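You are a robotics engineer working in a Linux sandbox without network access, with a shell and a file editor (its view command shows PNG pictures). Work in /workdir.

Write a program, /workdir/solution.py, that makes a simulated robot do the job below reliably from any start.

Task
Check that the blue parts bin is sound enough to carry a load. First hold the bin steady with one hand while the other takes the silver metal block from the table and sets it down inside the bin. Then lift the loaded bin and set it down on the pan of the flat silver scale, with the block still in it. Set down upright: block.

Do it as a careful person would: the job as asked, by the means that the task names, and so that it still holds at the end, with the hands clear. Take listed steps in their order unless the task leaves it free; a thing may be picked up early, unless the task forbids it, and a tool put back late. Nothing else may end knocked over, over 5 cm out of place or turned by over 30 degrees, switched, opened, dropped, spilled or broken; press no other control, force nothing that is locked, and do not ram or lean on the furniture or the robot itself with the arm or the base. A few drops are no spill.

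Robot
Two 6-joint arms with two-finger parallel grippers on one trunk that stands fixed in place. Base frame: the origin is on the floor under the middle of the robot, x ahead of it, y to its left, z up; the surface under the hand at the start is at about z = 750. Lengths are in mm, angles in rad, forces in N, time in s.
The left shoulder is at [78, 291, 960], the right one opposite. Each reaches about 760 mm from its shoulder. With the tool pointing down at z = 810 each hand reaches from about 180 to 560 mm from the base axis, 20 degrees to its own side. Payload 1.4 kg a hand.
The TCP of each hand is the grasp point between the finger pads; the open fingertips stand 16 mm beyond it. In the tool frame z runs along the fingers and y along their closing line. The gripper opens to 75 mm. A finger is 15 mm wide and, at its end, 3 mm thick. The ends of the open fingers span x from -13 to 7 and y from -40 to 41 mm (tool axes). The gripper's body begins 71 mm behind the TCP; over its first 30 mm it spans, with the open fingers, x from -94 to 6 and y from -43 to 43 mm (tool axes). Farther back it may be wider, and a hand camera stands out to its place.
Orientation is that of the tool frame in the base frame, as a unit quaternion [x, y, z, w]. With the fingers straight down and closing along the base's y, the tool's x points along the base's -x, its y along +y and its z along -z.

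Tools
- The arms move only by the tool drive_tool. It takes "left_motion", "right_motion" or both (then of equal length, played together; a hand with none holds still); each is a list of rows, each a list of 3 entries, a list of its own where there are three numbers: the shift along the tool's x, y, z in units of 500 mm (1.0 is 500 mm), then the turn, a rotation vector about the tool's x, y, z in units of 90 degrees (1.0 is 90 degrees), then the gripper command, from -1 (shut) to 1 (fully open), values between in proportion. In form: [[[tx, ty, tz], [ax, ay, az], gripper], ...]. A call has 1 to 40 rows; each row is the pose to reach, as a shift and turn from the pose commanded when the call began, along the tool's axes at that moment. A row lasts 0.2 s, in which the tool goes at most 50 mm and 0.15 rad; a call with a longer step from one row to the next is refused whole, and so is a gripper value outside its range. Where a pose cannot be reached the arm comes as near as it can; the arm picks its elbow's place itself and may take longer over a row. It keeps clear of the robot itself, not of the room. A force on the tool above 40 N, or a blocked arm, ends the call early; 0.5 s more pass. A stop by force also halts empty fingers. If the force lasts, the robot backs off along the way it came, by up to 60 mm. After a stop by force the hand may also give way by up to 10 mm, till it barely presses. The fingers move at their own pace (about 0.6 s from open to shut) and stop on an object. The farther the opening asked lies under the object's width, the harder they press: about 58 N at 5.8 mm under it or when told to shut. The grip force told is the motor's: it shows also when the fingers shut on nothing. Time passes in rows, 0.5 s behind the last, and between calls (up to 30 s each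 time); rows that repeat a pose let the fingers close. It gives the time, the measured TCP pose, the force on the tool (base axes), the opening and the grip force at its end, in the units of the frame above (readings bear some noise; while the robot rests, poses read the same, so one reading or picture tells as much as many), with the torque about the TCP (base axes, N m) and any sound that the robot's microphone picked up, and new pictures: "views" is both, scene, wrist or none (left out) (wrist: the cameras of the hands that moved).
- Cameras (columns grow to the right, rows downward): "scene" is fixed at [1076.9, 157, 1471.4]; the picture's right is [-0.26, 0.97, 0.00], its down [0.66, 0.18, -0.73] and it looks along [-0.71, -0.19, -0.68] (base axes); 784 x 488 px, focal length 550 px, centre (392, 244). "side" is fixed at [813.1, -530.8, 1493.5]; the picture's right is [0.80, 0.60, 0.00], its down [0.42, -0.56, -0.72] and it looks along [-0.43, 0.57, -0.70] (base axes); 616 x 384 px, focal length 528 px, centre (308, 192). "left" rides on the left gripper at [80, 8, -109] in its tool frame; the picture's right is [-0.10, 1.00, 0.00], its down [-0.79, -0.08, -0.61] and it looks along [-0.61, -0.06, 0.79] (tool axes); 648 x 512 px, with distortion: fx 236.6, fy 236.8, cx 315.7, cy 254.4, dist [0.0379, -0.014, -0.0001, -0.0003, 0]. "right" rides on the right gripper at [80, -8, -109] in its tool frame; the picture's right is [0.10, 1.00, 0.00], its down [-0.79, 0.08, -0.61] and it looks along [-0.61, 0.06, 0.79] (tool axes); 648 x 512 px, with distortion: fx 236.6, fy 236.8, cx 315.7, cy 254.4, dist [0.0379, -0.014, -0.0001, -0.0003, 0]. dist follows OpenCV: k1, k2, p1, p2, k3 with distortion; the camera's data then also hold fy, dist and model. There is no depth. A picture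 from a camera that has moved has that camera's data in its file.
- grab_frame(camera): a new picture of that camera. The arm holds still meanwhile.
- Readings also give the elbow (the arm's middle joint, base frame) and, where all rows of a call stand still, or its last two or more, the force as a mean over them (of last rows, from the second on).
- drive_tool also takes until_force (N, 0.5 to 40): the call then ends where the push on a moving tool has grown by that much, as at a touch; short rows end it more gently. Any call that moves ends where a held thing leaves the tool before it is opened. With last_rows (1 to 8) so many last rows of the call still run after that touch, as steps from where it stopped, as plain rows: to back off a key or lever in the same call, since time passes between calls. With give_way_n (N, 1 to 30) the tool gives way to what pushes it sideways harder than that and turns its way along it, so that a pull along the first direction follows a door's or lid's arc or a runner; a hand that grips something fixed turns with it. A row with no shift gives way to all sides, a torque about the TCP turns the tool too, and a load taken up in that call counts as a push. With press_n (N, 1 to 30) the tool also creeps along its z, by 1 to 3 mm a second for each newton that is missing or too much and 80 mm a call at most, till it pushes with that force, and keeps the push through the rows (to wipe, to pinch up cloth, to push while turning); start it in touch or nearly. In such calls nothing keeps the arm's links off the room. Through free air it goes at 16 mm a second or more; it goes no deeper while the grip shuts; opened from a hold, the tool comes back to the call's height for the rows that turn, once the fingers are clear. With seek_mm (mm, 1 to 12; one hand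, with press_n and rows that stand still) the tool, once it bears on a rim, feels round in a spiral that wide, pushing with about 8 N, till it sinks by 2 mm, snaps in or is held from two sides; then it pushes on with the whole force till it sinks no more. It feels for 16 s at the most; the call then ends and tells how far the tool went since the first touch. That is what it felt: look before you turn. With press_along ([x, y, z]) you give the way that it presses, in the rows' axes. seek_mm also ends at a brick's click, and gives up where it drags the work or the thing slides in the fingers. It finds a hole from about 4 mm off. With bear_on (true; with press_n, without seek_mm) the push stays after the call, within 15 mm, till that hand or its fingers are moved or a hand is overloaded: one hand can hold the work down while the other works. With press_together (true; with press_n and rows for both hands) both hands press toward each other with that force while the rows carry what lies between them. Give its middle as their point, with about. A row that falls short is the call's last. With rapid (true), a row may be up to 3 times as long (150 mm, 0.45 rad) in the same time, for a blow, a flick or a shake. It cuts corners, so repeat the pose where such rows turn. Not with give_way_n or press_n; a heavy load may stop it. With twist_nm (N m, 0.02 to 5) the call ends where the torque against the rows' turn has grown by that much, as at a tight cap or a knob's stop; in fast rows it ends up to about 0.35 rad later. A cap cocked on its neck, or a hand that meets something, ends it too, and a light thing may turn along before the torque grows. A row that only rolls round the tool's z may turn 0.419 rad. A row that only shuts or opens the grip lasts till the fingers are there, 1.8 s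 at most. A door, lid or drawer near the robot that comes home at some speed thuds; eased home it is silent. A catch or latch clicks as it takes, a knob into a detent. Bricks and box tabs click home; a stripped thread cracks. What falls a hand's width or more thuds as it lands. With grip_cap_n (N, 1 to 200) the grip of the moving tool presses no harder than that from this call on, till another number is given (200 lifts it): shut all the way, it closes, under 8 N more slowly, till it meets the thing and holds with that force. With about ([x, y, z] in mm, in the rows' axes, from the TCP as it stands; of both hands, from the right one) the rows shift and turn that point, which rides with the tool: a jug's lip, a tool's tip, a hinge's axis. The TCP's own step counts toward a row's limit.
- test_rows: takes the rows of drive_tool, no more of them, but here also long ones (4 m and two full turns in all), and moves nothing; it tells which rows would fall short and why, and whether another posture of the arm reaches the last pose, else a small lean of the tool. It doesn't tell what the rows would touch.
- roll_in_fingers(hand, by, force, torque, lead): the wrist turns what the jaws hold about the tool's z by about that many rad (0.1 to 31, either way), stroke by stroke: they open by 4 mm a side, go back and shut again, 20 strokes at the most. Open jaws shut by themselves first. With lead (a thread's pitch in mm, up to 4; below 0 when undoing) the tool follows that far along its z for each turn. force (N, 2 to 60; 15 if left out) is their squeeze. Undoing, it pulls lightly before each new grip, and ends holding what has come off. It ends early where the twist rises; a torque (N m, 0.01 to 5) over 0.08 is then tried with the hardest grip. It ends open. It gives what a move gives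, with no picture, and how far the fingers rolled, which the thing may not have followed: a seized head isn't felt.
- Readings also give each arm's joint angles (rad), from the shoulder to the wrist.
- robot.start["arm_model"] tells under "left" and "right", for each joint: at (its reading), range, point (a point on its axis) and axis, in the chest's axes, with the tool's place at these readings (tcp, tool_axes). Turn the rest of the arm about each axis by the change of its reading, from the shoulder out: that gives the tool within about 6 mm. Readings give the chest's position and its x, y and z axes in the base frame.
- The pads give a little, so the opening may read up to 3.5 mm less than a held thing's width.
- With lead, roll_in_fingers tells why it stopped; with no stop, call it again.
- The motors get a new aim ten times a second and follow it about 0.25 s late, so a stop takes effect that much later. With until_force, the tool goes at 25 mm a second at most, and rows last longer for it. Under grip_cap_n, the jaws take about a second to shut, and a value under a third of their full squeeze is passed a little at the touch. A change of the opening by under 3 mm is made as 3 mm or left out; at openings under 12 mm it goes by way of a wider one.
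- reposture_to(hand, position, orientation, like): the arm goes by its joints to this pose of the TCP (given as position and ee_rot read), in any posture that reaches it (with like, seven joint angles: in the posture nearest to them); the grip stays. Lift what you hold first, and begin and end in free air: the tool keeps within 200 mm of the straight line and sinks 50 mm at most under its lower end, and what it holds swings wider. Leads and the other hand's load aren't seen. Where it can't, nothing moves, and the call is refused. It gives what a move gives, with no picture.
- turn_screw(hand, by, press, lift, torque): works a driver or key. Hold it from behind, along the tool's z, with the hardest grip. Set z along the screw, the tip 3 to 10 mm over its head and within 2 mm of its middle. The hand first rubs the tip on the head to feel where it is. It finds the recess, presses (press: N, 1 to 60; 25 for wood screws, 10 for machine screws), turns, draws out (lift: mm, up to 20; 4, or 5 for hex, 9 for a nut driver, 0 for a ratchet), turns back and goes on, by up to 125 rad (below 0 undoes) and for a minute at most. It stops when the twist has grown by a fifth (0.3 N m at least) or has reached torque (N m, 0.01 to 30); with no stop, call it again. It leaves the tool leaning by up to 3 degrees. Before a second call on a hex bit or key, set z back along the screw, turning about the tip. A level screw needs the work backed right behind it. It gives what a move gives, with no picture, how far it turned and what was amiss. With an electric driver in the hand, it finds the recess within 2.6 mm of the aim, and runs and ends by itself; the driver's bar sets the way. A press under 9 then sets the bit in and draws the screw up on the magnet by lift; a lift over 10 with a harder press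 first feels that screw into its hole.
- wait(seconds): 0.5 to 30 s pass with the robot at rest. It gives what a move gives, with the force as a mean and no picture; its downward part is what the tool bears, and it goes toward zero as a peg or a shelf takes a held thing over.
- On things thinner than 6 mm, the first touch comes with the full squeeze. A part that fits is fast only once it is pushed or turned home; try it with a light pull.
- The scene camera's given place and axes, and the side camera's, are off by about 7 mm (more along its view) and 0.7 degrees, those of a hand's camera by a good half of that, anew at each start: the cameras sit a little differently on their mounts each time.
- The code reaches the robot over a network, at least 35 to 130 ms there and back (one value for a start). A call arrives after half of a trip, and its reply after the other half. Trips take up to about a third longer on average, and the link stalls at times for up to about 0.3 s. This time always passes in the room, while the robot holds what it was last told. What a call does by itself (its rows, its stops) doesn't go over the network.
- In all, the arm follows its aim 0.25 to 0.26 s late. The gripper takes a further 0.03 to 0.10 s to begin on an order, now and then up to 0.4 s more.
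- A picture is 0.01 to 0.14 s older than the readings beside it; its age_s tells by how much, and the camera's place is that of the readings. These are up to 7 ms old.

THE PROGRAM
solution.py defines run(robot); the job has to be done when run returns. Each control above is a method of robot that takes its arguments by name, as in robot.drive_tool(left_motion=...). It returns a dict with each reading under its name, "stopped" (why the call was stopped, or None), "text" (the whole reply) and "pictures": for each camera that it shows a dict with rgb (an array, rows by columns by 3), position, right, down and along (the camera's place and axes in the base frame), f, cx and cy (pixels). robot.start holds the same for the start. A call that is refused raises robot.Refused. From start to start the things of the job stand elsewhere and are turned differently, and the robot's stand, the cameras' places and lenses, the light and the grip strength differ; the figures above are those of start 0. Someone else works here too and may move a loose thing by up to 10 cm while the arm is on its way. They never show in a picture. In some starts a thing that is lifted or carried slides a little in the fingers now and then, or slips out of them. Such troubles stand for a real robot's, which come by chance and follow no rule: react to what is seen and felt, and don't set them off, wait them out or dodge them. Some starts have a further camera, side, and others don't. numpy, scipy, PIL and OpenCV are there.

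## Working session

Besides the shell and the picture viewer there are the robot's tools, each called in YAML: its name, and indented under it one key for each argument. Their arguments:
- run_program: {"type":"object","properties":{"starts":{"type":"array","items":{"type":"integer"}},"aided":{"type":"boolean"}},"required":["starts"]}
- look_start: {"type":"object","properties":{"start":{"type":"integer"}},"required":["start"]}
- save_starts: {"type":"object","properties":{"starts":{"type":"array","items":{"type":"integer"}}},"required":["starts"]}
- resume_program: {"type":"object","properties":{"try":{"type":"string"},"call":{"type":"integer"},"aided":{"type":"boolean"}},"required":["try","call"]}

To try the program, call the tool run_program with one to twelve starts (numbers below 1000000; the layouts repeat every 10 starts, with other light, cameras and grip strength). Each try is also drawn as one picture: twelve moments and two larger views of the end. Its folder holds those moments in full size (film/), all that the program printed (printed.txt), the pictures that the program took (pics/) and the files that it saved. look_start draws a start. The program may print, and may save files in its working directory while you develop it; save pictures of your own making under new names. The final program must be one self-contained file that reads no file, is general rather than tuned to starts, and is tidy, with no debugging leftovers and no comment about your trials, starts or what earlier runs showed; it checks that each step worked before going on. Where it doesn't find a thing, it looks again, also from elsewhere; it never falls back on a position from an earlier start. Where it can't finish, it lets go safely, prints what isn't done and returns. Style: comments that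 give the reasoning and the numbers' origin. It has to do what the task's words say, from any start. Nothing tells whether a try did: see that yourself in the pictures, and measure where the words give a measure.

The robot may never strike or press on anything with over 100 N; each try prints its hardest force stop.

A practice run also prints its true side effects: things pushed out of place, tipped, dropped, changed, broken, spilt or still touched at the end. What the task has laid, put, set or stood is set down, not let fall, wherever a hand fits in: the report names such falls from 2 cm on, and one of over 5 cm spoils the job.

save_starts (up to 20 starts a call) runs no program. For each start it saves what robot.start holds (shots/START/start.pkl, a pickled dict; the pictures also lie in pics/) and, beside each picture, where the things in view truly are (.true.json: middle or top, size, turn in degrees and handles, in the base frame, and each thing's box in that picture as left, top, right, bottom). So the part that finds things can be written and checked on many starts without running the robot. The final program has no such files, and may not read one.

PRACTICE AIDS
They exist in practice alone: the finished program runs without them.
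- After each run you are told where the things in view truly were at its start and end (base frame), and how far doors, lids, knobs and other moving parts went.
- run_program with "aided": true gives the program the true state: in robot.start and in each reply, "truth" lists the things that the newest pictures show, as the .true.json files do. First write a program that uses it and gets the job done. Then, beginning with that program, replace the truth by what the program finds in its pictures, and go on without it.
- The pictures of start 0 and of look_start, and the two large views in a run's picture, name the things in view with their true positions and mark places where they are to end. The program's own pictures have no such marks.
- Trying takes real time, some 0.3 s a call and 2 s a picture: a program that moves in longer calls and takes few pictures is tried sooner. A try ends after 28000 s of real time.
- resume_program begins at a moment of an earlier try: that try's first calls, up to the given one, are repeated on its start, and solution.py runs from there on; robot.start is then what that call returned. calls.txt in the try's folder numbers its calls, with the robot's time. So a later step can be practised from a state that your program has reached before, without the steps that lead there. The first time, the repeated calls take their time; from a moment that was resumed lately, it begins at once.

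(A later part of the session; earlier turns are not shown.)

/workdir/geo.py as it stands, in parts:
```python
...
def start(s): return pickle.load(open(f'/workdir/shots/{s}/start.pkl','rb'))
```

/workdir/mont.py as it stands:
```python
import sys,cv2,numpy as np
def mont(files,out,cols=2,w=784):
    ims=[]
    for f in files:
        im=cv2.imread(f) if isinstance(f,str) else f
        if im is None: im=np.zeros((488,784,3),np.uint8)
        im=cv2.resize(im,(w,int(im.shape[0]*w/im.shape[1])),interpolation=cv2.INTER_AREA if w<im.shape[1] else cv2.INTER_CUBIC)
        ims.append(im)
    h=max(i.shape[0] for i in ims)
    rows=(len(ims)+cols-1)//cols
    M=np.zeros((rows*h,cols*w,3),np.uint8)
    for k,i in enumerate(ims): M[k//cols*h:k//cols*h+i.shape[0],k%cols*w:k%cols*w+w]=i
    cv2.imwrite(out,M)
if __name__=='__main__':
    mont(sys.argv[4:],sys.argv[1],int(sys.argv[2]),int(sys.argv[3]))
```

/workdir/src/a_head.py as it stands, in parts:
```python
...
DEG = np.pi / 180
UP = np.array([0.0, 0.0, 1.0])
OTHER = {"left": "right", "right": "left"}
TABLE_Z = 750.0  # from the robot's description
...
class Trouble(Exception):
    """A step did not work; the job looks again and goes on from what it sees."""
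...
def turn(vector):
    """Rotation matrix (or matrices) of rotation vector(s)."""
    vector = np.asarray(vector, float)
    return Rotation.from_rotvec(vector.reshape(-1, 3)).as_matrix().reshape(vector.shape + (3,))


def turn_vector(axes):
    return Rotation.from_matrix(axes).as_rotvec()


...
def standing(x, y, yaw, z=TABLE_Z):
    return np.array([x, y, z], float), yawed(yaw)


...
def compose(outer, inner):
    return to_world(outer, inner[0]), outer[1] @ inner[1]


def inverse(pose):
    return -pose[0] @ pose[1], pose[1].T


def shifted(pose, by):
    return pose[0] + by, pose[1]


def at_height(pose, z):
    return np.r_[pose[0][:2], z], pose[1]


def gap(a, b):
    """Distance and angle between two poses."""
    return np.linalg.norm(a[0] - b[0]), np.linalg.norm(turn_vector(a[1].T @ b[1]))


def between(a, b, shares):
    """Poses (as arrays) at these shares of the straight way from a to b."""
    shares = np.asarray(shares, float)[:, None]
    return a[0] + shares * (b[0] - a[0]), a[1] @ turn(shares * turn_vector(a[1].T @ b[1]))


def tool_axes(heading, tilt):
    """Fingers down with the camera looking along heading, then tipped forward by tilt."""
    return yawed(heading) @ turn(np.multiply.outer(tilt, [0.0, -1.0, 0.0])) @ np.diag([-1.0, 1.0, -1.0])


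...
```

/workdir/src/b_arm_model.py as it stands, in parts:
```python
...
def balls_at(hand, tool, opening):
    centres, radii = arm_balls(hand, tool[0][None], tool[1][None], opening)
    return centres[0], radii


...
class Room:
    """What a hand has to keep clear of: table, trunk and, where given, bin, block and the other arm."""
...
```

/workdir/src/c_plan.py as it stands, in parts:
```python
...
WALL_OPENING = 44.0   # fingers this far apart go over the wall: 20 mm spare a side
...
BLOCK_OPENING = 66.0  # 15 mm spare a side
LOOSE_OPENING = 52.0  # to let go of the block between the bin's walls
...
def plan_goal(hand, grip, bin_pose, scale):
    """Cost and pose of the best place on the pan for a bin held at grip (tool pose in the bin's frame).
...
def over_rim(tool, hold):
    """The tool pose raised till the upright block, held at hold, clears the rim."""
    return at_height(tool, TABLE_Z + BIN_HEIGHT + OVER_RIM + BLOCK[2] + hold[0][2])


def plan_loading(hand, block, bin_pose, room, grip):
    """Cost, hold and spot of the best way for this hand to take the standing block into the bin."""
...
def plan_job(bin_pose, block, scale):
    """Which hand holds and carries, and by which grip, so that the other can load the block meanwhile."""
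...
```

```bash
cd /workdir; head -16 runs/003_start0/printed.txt | cut -c1-230; head -16 runs/003_start2/printed.txt | cut -c1-230; python3 mont.py v/a.png 3 620 runs/003_start0/pics/{006,013,018,020}_scene.png runs/003_start2/pics/{013,019}_scene.png runs/003_start0/pics/{002,003,006}_left.png
```

```text
plan 5.11238152414297 left [-72.3 -40.  101. ] 58.00000000000001
park r t 3.7 [ 261.9 -329.4  990.2] err [1.9 0.6 0.2] rot [-0.2 -0.3 -0.3] F [4.4, -0.1, 2.6] open 75.0 0.0   | bin [491.0, -40.0, 812.0] -103.0 0 blk [273.0, -114.0, 787.0] 56.0 0
look1 l t 6.8 [443.6  44.9 985.7] err [ 0.1 -0.3  4.7] rot [-0.5 -0.1  0.1] F [-2.0, 1.2, 0.9] open 43.9 0.0   | bin [491.0, -40.0, 812.0] -103.0 0 blk [273.0, -114.0, 787.0] 56.0 0
look2 l t 8.1 [467.7  37.2 927.1] err [-0.6 -2.3  1.1] rot [-0.1 -0.4 -0. ] F [-1.4, 0.3, 1.9] open 43.9 0.0   | bin [491.0, -40.0, 812.0] -103.0 0 blk [273.0, -114.0, 787.0] 56.0 0
look3 l t 8.9 [467.5  39.3 925.2] err [-0.8 -0.2 -0.8] rot [ 0.1 -0.  -0. ] F [-0.5, 0.5, 0.6] open 43.9 0.0   | bin [491.0, -40.0, 812.0] -103.0 0 blk [273.0, -114.0, 787.0] 56.0 
down l t 10.9 [471.6  39.9 851.8] err [3.3 0.4 0.8] rot [0.3 0.3 0.2] F [-1.3, -1.0, 1.6] open 43.9 0.1   | bin [491.0, -40.0, 812.0] -103.0 0 blk [273.0, -114.0, 787.0] 56.0 0
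shut l t 12.6 [471.   39.7 850.9] err [-0.6 -0.2 -0.9] rot [-0.5 -0.4 -0.1] F [-2.2, 0.5, 0.4] open 2.7 58.2   | bin [492.0, -46.0, 813.0] -102.0 0 blk [273.0, -114.0, 787.0] 56.0 0
load 3.371395908236686 24.99999999999999 [-0.  22.  41.5]
blook1 r t 15.2 [ 271.6 -113.9  963.8] err [-1.4  0.1  4.8] rot [ 0.1 -0.3 -0.2] F [-0.1, -0.7, 0.9] open 66.0 0.0   | bin [492.0, -46.0, 813.0] -102.0 0 blk [273.0, -114.0, 787.0] 56.0 0
blook2 r t 17.0 [ 275.6 -113.8  868.2] err [2.6 0.2 1.2] rot [-0.1 -0.2  0.2] F [-1.5, 0.8, 3.3] open 66.0 0.1   | bin [492.0, -46.0, 812.0] -102.0 0 blk [273.0, -114.0, 787.0] 56.0 0
bdown r t 18.6 [ 273.1 -113.4  809.7] err [ 0.1  0.6 -2.3] rot [ 0.1 -0.1  0.4] F [0.2, 0.2, 3.5] open 66.0 0.0   | bin [492.0, -46.0, 812.0] -102.0 0 blk [273.0, -114.0, 787.0] 56.0 0
bshut r t 20.3 [ 272.7 -113.3  809.5] err [-0.4  0.1 -0.2] rot [-0.1  0.1 -0. ] F [0.0, -0.6, 3.9] open 35.7 57.9   | bin [492.0, -46.0, 812.0] -102.0 0 blk [273.0, -114.0, 788.0] 58.0 
blift r t 22.5 [ 266.8 -119.2  945.2] err [ -6.2  -5.2 -13.8] rot [-1.6  2.4  0. ] F [1.5, -0.2, -5.3] open 35.7 57.7   | bin [492.0, -46.0, 812.0] -102.0 0 blk [266.0, -121.0, 923.0] 58.0 3
bover r t 25.8 [511.1 -48.1 962.7] err [-2.4  2.5  3.7] rot [ 0.1 -0.4  0.1] F [-9.7, -3.8, -5.2] open 35.7 58.4   | bin [492.0, -46.0, 812.0] -102.0 0 blk [509.0, -46.0, 940.0] 50.0 2
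bin r t 28.3 [513.1 -52.3 841. ] err [-0.4 -1.7  5. ] rot [ 0.2 -0.5 -0.4] F [-4.7, -2.3, 0.2] open 35.7 57.9   | bin [492.0, -46.0, 812.0] -102.0 0 blk [512.0, -52.0, 819.0] 50.0 2
btouch r t 30.2 [508.9 -53.6 819.3] err [-4.6 -3.  18.3] rot [-0.6  0.8 -0.1] F [2.0, 1.2, -1.4] open 35.7 57.7 stopped in row 6 (right hand): the force on the tool changed by as much as was asked; the commanded pose now lies on t
plan 8.274668540167646 left [-72.3  40.  101. ] 58.00000000000001
park r t 2.9 [ 259.4 -331.5  988.9] err [-0.6 -1.5 -1.1] rot [-0.2  0.3 -0.3] F [3.8, 0.7, 1.9] open 74.9 0.0   | bin [557.0, -27.0, 812.0] 28.0 0 blk [474.0, -175.0, 787.0] -11.0 0
look1 l t 6.9 [460.4  -3.8 983.6] err [-2.  -0.6  2.6] rot [-0.1  0.1  0.3] F [-4.3, 2.5, -1.4] open 43.9 0.0   | bin [557.0, -27.0, 812.0] 28.0 0 blk [474.0, -175.0, 787.0] -11.0 0
look2 l t 8.1 [478.8 -23.5 928.6] err [4.4 2.1 2.6] rot [-0.4 -0.5 -0.2] F [-0.5, 0.3, 1.8] open 43.9 0.1   | bin [557.0, -27.0, 812.0] 28.0 0 blk [474.0, -175.0, 787.0] -11.0 0
look3 l t 9.0 [474.6 -25.4 924.8] err [ 0.2  0.2 -1.2] rot [ 0.1 -0.2 -0.3] F [-2.5, 1.6, 0.3] open 43.9 0.0   | bin [557.0, -27.0, 812.0] 28.0 0 blk [474.0, -175.0, 787.0] -11.0 
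down l t 11.0 [473.9 -29.7 855.4] err [-0.5 -4.1  4.4] rot [0.3 0.1 0.1] F [0.2, 0.6, 4.0] open 43.9 0.0   | bin [557.0, -27.0, 812.0] 28.0 0 blk [474.0, -175.0, 787.0] -11.0 0
shut l t 12.7 [474.7 -30.3 856.1] err [ 0.8 -0.6  0.7] rot [ 0.  -0.6 -0.4] F [-0.8, 0.7, 2.2] open 2.9 54.8   | bin [559.0, -26.0, 813.0] 28.0 0 blk [474.0, -175.0, 787.0] -11.0 0
load 4.251125298031178 34.999999999999986 [  0.  -44.   41.5]
blook1 r t 15.2 [ 471.9 -175.1  962.8] err [-2.1 -0.1  3.8] rot [0.1 0.  0.3] F [-2.2, -1.1, 0.4] open 66.0 0.0   | bin [559.0, -26.0, 813.0] 28.0 0 blk [474.0, -175.0, 787.0] -11.0 0
blook2 r t 16.8 [ 479.7 -172.   870. ] err [5.7 3.  3. ] rot [ 0.3 -1.   0.1] F [3.6, 1.7, 0.6] open 66.0 0.1   | bin [559.0, -26.0, 813.0] 28.0 0 blk [474.0, -175.0, 787.0] -11.0 0
bdown r t 18.5 [ 475.1 -175.3  813.2] err [ 1.1 -0.3  1.2] rot [-0.1 -0.1  0.1] F [0.4, 0.0, 2.4] open 66.0 0.1   | bin [559.0, -26.0, 812.0] 28.0 0 blk [474.0, -175.0, 787.0] -11.0 0
bshut r t 20.2 [ 474.  -175.7  811.6] err [-1.1 -0.4 -1.6] rot [ 0.1  0.2 -0.1] F [0.7, 1.2, 2.9] open 35.8 54.2   | bin [559.0, -26.0, 812.0] 28.0 0 blk [474.0, -176.0, 788.0] -10.0 
blift r t 22.4 [ 463.  -178.8  935.5] err [-11.   -3.8 -23.5] rot [-1.5  3.8  0.1] F [-0.5, 0.1, -4.3] open 35.8 54.2   | bin [559.0, -26.0, 812.0] 28.0 0 blk [461.0, -181.0, 911.0] -11.0 4
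bover r t 24.8 [581.  -66.6 964.8] err [ 1.3 -1.8  5.8] rot [ 1.5  0.3 -0.7] F [-14.8, -6.7, -7.4] open 35.8 53.8   | bin [559.0, -26.0, 812.0] 28.0 0 blk [582.0, -69.0, 940.0] 28.0 2
bin r t 27.3 [580.  -66.5 841.1] err [ 0.3 -1.7  5.1] rot [0.5 0.1 0.1] F [-0.3, 0.0, -1.3] open 35.8 53.5   | bin [559.0, -26.0, 812.0] 28.0 0 blk [581.0, -69.0, 812.0] 29.0 3
btouch r t 28.4 [573.8 -69.1 835.6] err [-5.9 -4.3 34.6] rot [-0.2  1.6  0.2] F [0.3, 0.1, -0.9] open 35.8 53.9 stopped in row 2 (right hand): the force on the tool changed by as much as was asked; the commanded pose now lies on t
```

View /workdir/v/a.png

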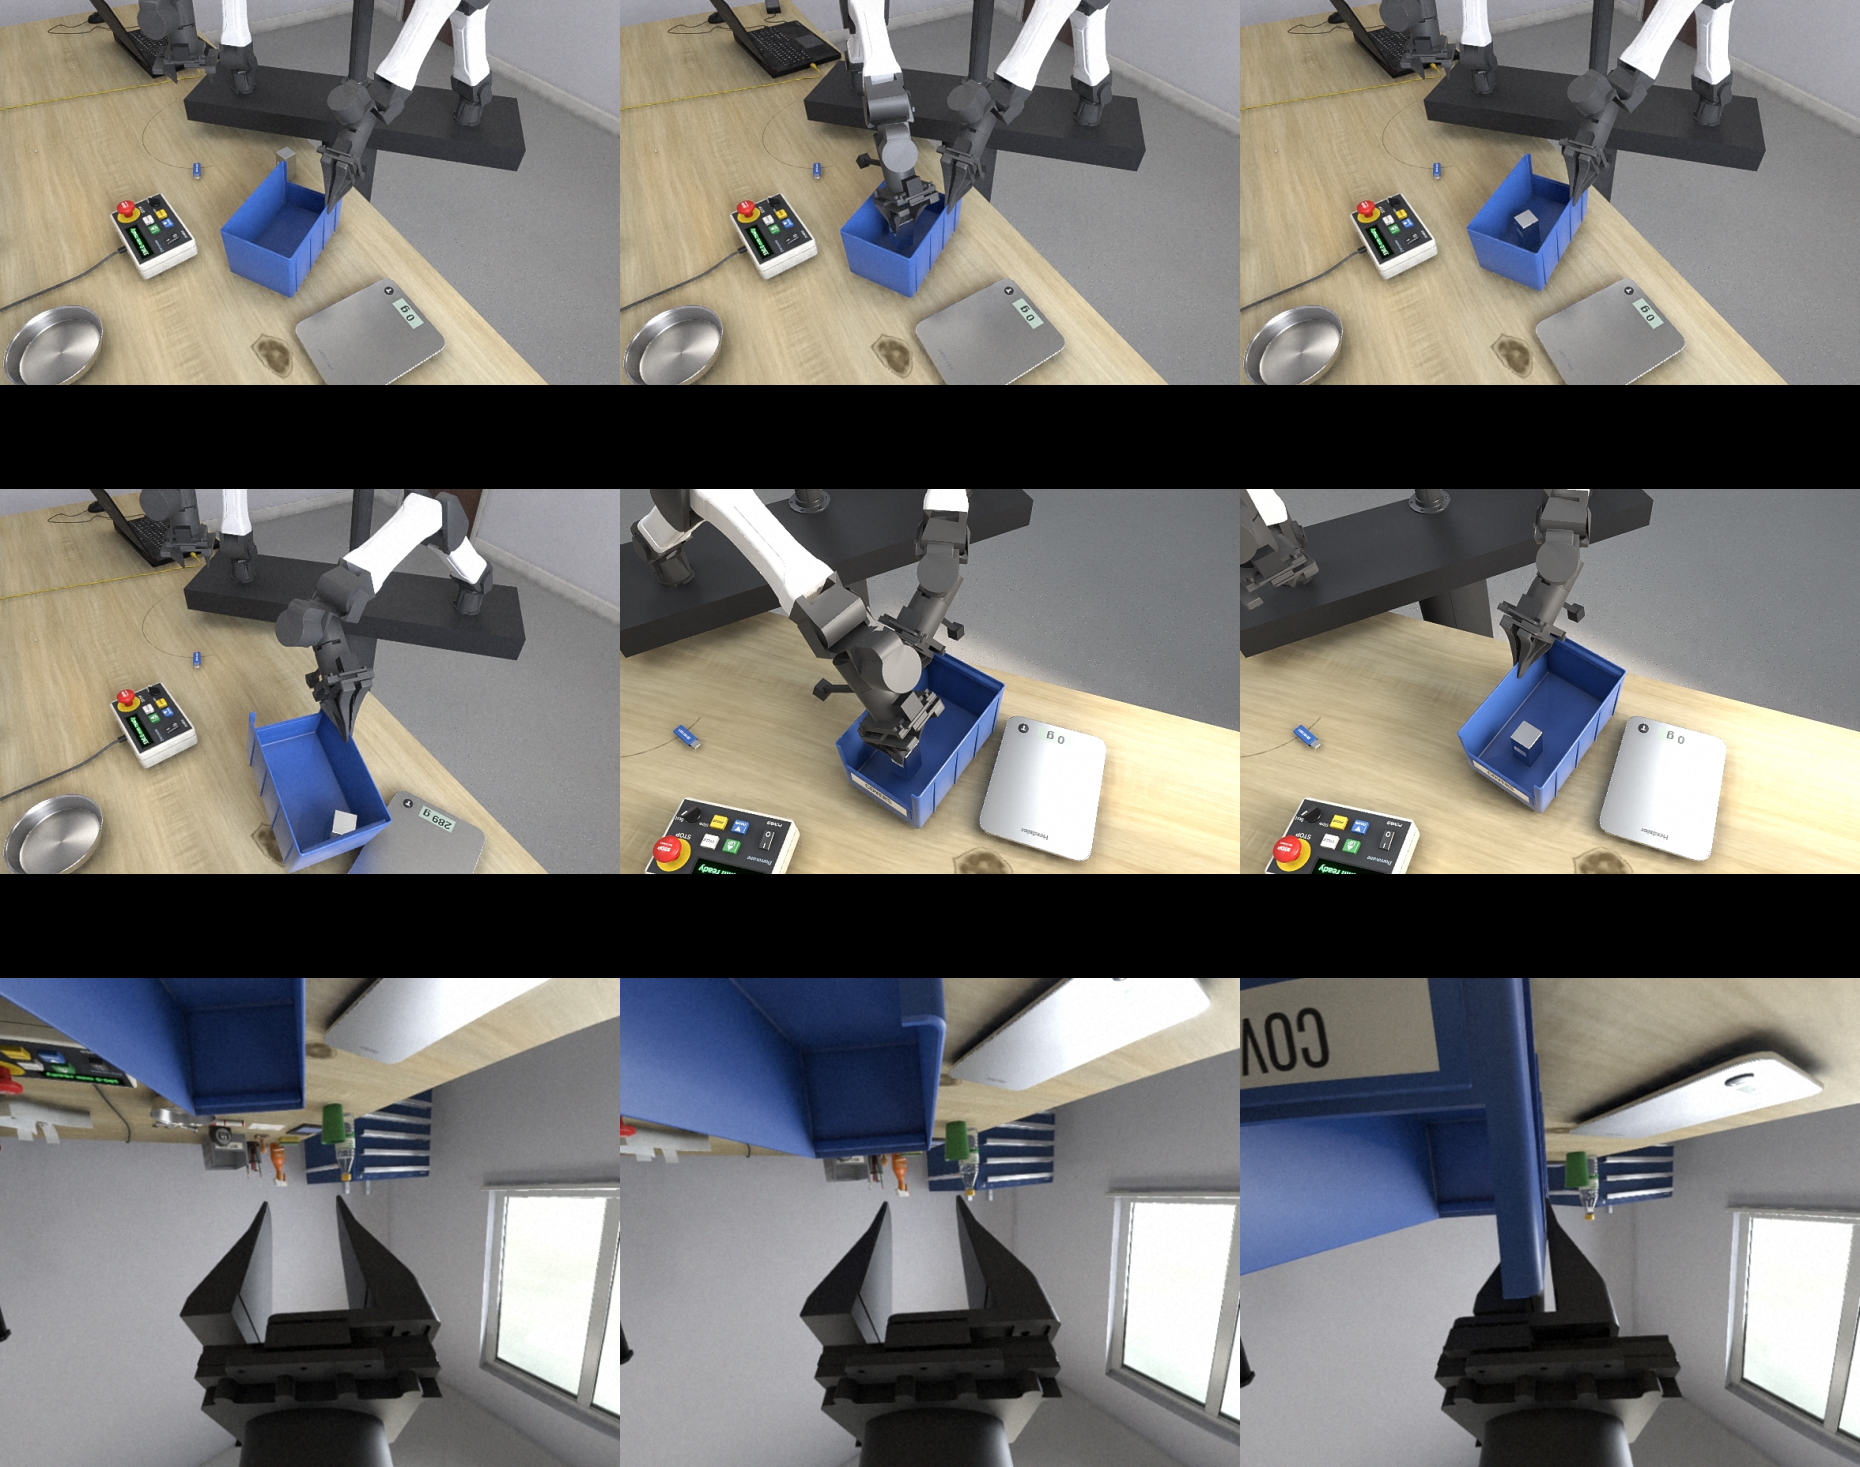

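```bash
cd /workdir; cat > src/e_motion.py <<'E'

# ---------------------------------------------------------------- moving

ROW_TIME, MAX_ROWS = 0.2, 40  # from the description of drive_tool, as are the units below
SHIFT_UNIT, TURN_UNIT, FULL_OPENING = 500.0, np.pi / 2, 75.0
FREE, CAREFUL, GENTLE = 200.0, 110.0, 55.0  # top speeds in mm/s; a turn of 1 rad counts as 330 mm


class Link:
    """The robot, with its latest reply and the pictures that belong to that reply."""

    def __init__(self, robot):
        self.robot = robot
        self.reply = robot.start
        self.pictures = dict(robot.start["pictures"])

    def drive(self, hand, rows, views):
        try:
            self.reply = self.robot.drive_tool(**{hand + "_motion": rows}, views=views)
        except self.robot.Refused as refusal:
            raise Trouble(f"the {hand} arm refused a move: {refusal}")
        self.pictures = dict(self.reply["pictures"])

    def picture(self, camera):
        if camera not in self.pictures:
            self.pictures[camera] = self.robot.grab_frame(camera=camera)["pictures"][camera]
        return self.pictures[camera]


class Arm:
    """One arm. Three poses matter: the commanded one (aim), the one read, and the true one.

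    The joints are soft, so a load pulls the read pose centimetres off the aim. The true
    pose is a few degrees and mm off the read one; the hand's camera tells by how much.
    """

    def __init__(self, link, hand):
        self.link, self.hand = link, hand
        self.aim = self.read
        self.error = np.zeros(3), np.eye(3)  # shift and turn from read to true, about the TCP
        self.asked_opening = FULL_OPENING
        self.loaded = False

    @property
    def read(self):
        reply = self.link.reply
        return np.array(reply[self.hand + "_position"]), Rotation.from_quat(reply[self.hand + "_ee_rot"]).as_matrix()

    @property
    def pose(self):
        place, axes = self.read
        return place + self.error[0], self.error[1] @ axes

    @property
    def opening(self):
        return self.link.reply[self.hand + "_opening"]

    def as_read(self, pose):
        return pose[0] - self.error[0], self.error[1].T @ pose[1]

    def balls(self):
        return balls_at(self.hand, self.pose, self.opening)

    def drive(self, aim, speed, views="none", rest=0):
        """Take the aim along a straight line, easing in and out, and rest there for some rows."""
        length, angle = gap(self.aim, aim)
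        count = int(np.pi / 2 * max(length, 330 * angle) / (speed * ROW_TIME)) + 1
        shares = np.r_[(1 - np.cos(np.pi * np.arange(1, count + 1) / count)) / 2, np.ones(rest)]
        way = list(zip(*between(self.aim, aim, shares)))
        for first in range(0, len(way), MAX_ROWS):
            part, sag = way[first:first + MAX_ROWS], compose(inverse(self.read), self.aim)
            steps = [compose(inverse(self.aim), pose) for pose in part]
            grip = 2 * self.asked_opening / FULL_OPENING - 1
            rows = [[(shift / SHIFT_UNIT).tolist(), (turn_vector(axes) / TURN_UNIT).tolist(), grip] for shift, axes in steps]
            self.link.drive(self.hand, rows, views if first + MAX_ROWS >= len(way) else "none")
            if self.link.reply["stopped"]:
                # The robot has put the aim back to about where the tool got.
                self.aim = compose(self.read, sag) if self.loaded else self.read
                raise Trouble(f"the {self.hand} arm stopped: {self.link.reply['stopped']}")
            self.aim = part[-1]

    def move(self, goal, speed=FREE, views="none"):
        """Go to a true pose. With a load, the aim keeps the lead that it has now."""
        aim = self.as_read(goal)
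        if self.loaded:
            aim = compose(aim, compose(inverse(self.read), self.aim))
        self.drive(aim, speed, views)

    def settle(self, goal, speed, within, tries=3):
        """Lead the aim by what is still missing, till the tool is within (mm, rad) of a true pose."""
        for _ in range(tries):
            if np.all(np.less(gap(self.pose, goal), within)):
                return
            self.drive(compose(self.as_read(goal), compose(inverse(self.read), self.aim)), speed, rest=1)

    def set_opening(self, opening, views="none"):
        self.asked_opening = opening
        self.drive(self.aim, GENTLE, views, rest=3)

E
cat > exp3.py <<'E'

import pickle
np.set_printoptions(precision=1,suppress=True,linewidth=200)
LOG=[]; TXT=[]; T={}
def note(L,tag,a):
    r=L.reply
    for t in r.get('truth',[]): T[t['name']]=t
    LOG.append((tag,a.hand,r))
    b=T['blue parts bin']; k=T['short test block']; d=a.aim[0]-a.read[0]
    TXT.append(f"{tag} {a.hand[0]} t {r['time_s']} {a.read[0]} lead {d} {np.degrees(turn_vector(a.aim[1]@a.read[1].T))} F {r[a.hand+'_contact_force']} open {a.opening} {r['stopped'] or ''} {[v for n,v in r.items() if 'sound' in n or 'heard' in n]}"+(f" | bin {b['centre']} {b['yaw']} {b['tilt']} blk {k['centre']} {k['yaw']} {k['tilt']}" if r['pictures'] else ''))
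def world():
    b=T['blue parts bin']; k=T['short test block']; p=T['parts scale pan']
    sc=standing(*p['top'][:2],p['yaw']*DEG); sc=shifted(sc,-sc[1]@[0,17.5,0])
    return standing(*b['centre'][:2],b['yaw']*DEG),standing(*k['centre'][:2],k['yaw']*DEG,787.5),sc
def run(robot):
    L=Link(robot); A={h:Arm(L,h) for h in OTHER}
    try: go(L,A)
    except Trouble as e:
        print(e); TXT.append(L.reply['text'][:1500])
        for h in A:
            L.reply=robot.grab_frame(camera=h); note(L,'after',A[h])
        L.reply=robot.grab_frame(camera='scene'); note(L,'after',A[h])
    finally:
        pickle.dump(LOG,open('log.pkl','wb')); open('log.txt','w').write('\n'.join(TXT)+'\n')
def go(L,A):
    note(L,'start',A['left'])
    B,K,S=world()
    c,h,g=plan_job(B,K,S); H,O=A[h],A[OTHER[h]]
    def mv(tag,a,p,v=FREE,views='both'): a.move(p,v,views); note(L,tag,a)
    def op(tag,a,o,views='none'): a.set_opening(o,views); note(L,tag,a)
    park=(np.array([260,-330,990.]),tool_axes(0.3,0.))
    mv('park',O,park)
    G=compose(B,g); back=-G[1][:,2]*[1,1,0]; back/=np.linalg.norm(back)
    H.asked_opening=WALL_OPENING
    mv('look1',H,(G[0]+130*UP+60*back,G[1]@turn([0,0.5,0])))
    B,K,S=world(); G=compose(B,g)
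    mv('look2',H,shifted(G,65*UP+65*back))
    B,K,S=world(); G=compose(B,g)
    H.settle(shifted(G,65*UP+65*back),CAREFUL,(4,.03))
    mv('down',H,G,GENTLE)
    op('shut',H,0,'both')
    B,K,S=world()
    c,hold,spot=plan_loading(O.hand,K,B,Room(B,other_arm=H.balls()),g)
    P=compose(K,hold); O.asked_opening=BLOCK_OPENING
    mv('blook1',O,over_rim(P,hold))
    B,K,S=world(); P=compose(K,hold)
    mv('blook2',O,shifted(P,55*UP),CAREFUL)
    B,K,S=world(); P=compose(K,hold)
    mv('bdown',O,P,GENTLE)
    op('bshut',O,0); O.loaded=True
    mv('blift',O,over_rim(P,hold),CAREFUL)
    O.settle(over_rim(P,hold),CAREFUL,(6,.03)); note(L,'blift2',O)
    Q=compose(spot,hold)
    mv('bover',O,over_rim(Q,hold),CAREFUL)
    mv('bin',O,shifted(Q,15*UP),CAREFUL)
    O.settle(shifted(Q,10*UP),GENTLE,(6,.02)); note(L,'bin2',O)
    O.loaded=False
    mv('btouch',O,shifted(Q,-14*UP),GENTLE)
    op('bopen',O,LOOSE_OPENING)
    mv('bup',O,shifted(Q,100*UP),CAREFUL)
    mv('park',O,park)
    B,K,S=world()
    g=compose(inverse(B),H.pose)
    c,goal=plan_goal(h,g,B,S)
    H.loaded=True; Z=60
    up=compose(shifted(B,Z*UP),g)
    mv('lift',H,up,GENTLE)
    H.settle(up,GENTLE,(5,.02),4); mv('lift2',H,H.pose,GENTLE)
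    top=at_height(goal,TABLE_Z+Z)
    for p in zip(*between(shifted(B,Z*UP),top,[.5,1])):
        mv('carry',H,compose(p,g),CAREFUL)
    H.settle(compose(shifted(goal,20*UP),g),GENTLE,(5,.02)); mv('hover',H,H.pose,GENTLE)
    H.loaded=False
    mv('set',H,compose(shifted(goal,-12*UP),g),GENTLE)
    op('open',H,WALL_OPENING,'both')
    back=-H.pose[1][:,2]*[1,1,0]; back/=np.linalg.norm(back)
    mv('up',H,shifted(H.pose,70*UP+65*back),CAREFUL)
    mv('park',H,(np.array([400,300,990.]),tool_axes(-0.3,0.3)))
    op('empty',H,0)
E
cat src/a_head.py src/b_arm_model.py src/c_plan.py src/e_motion.py exp3.py > solution.py
```

```text
(no output)
```

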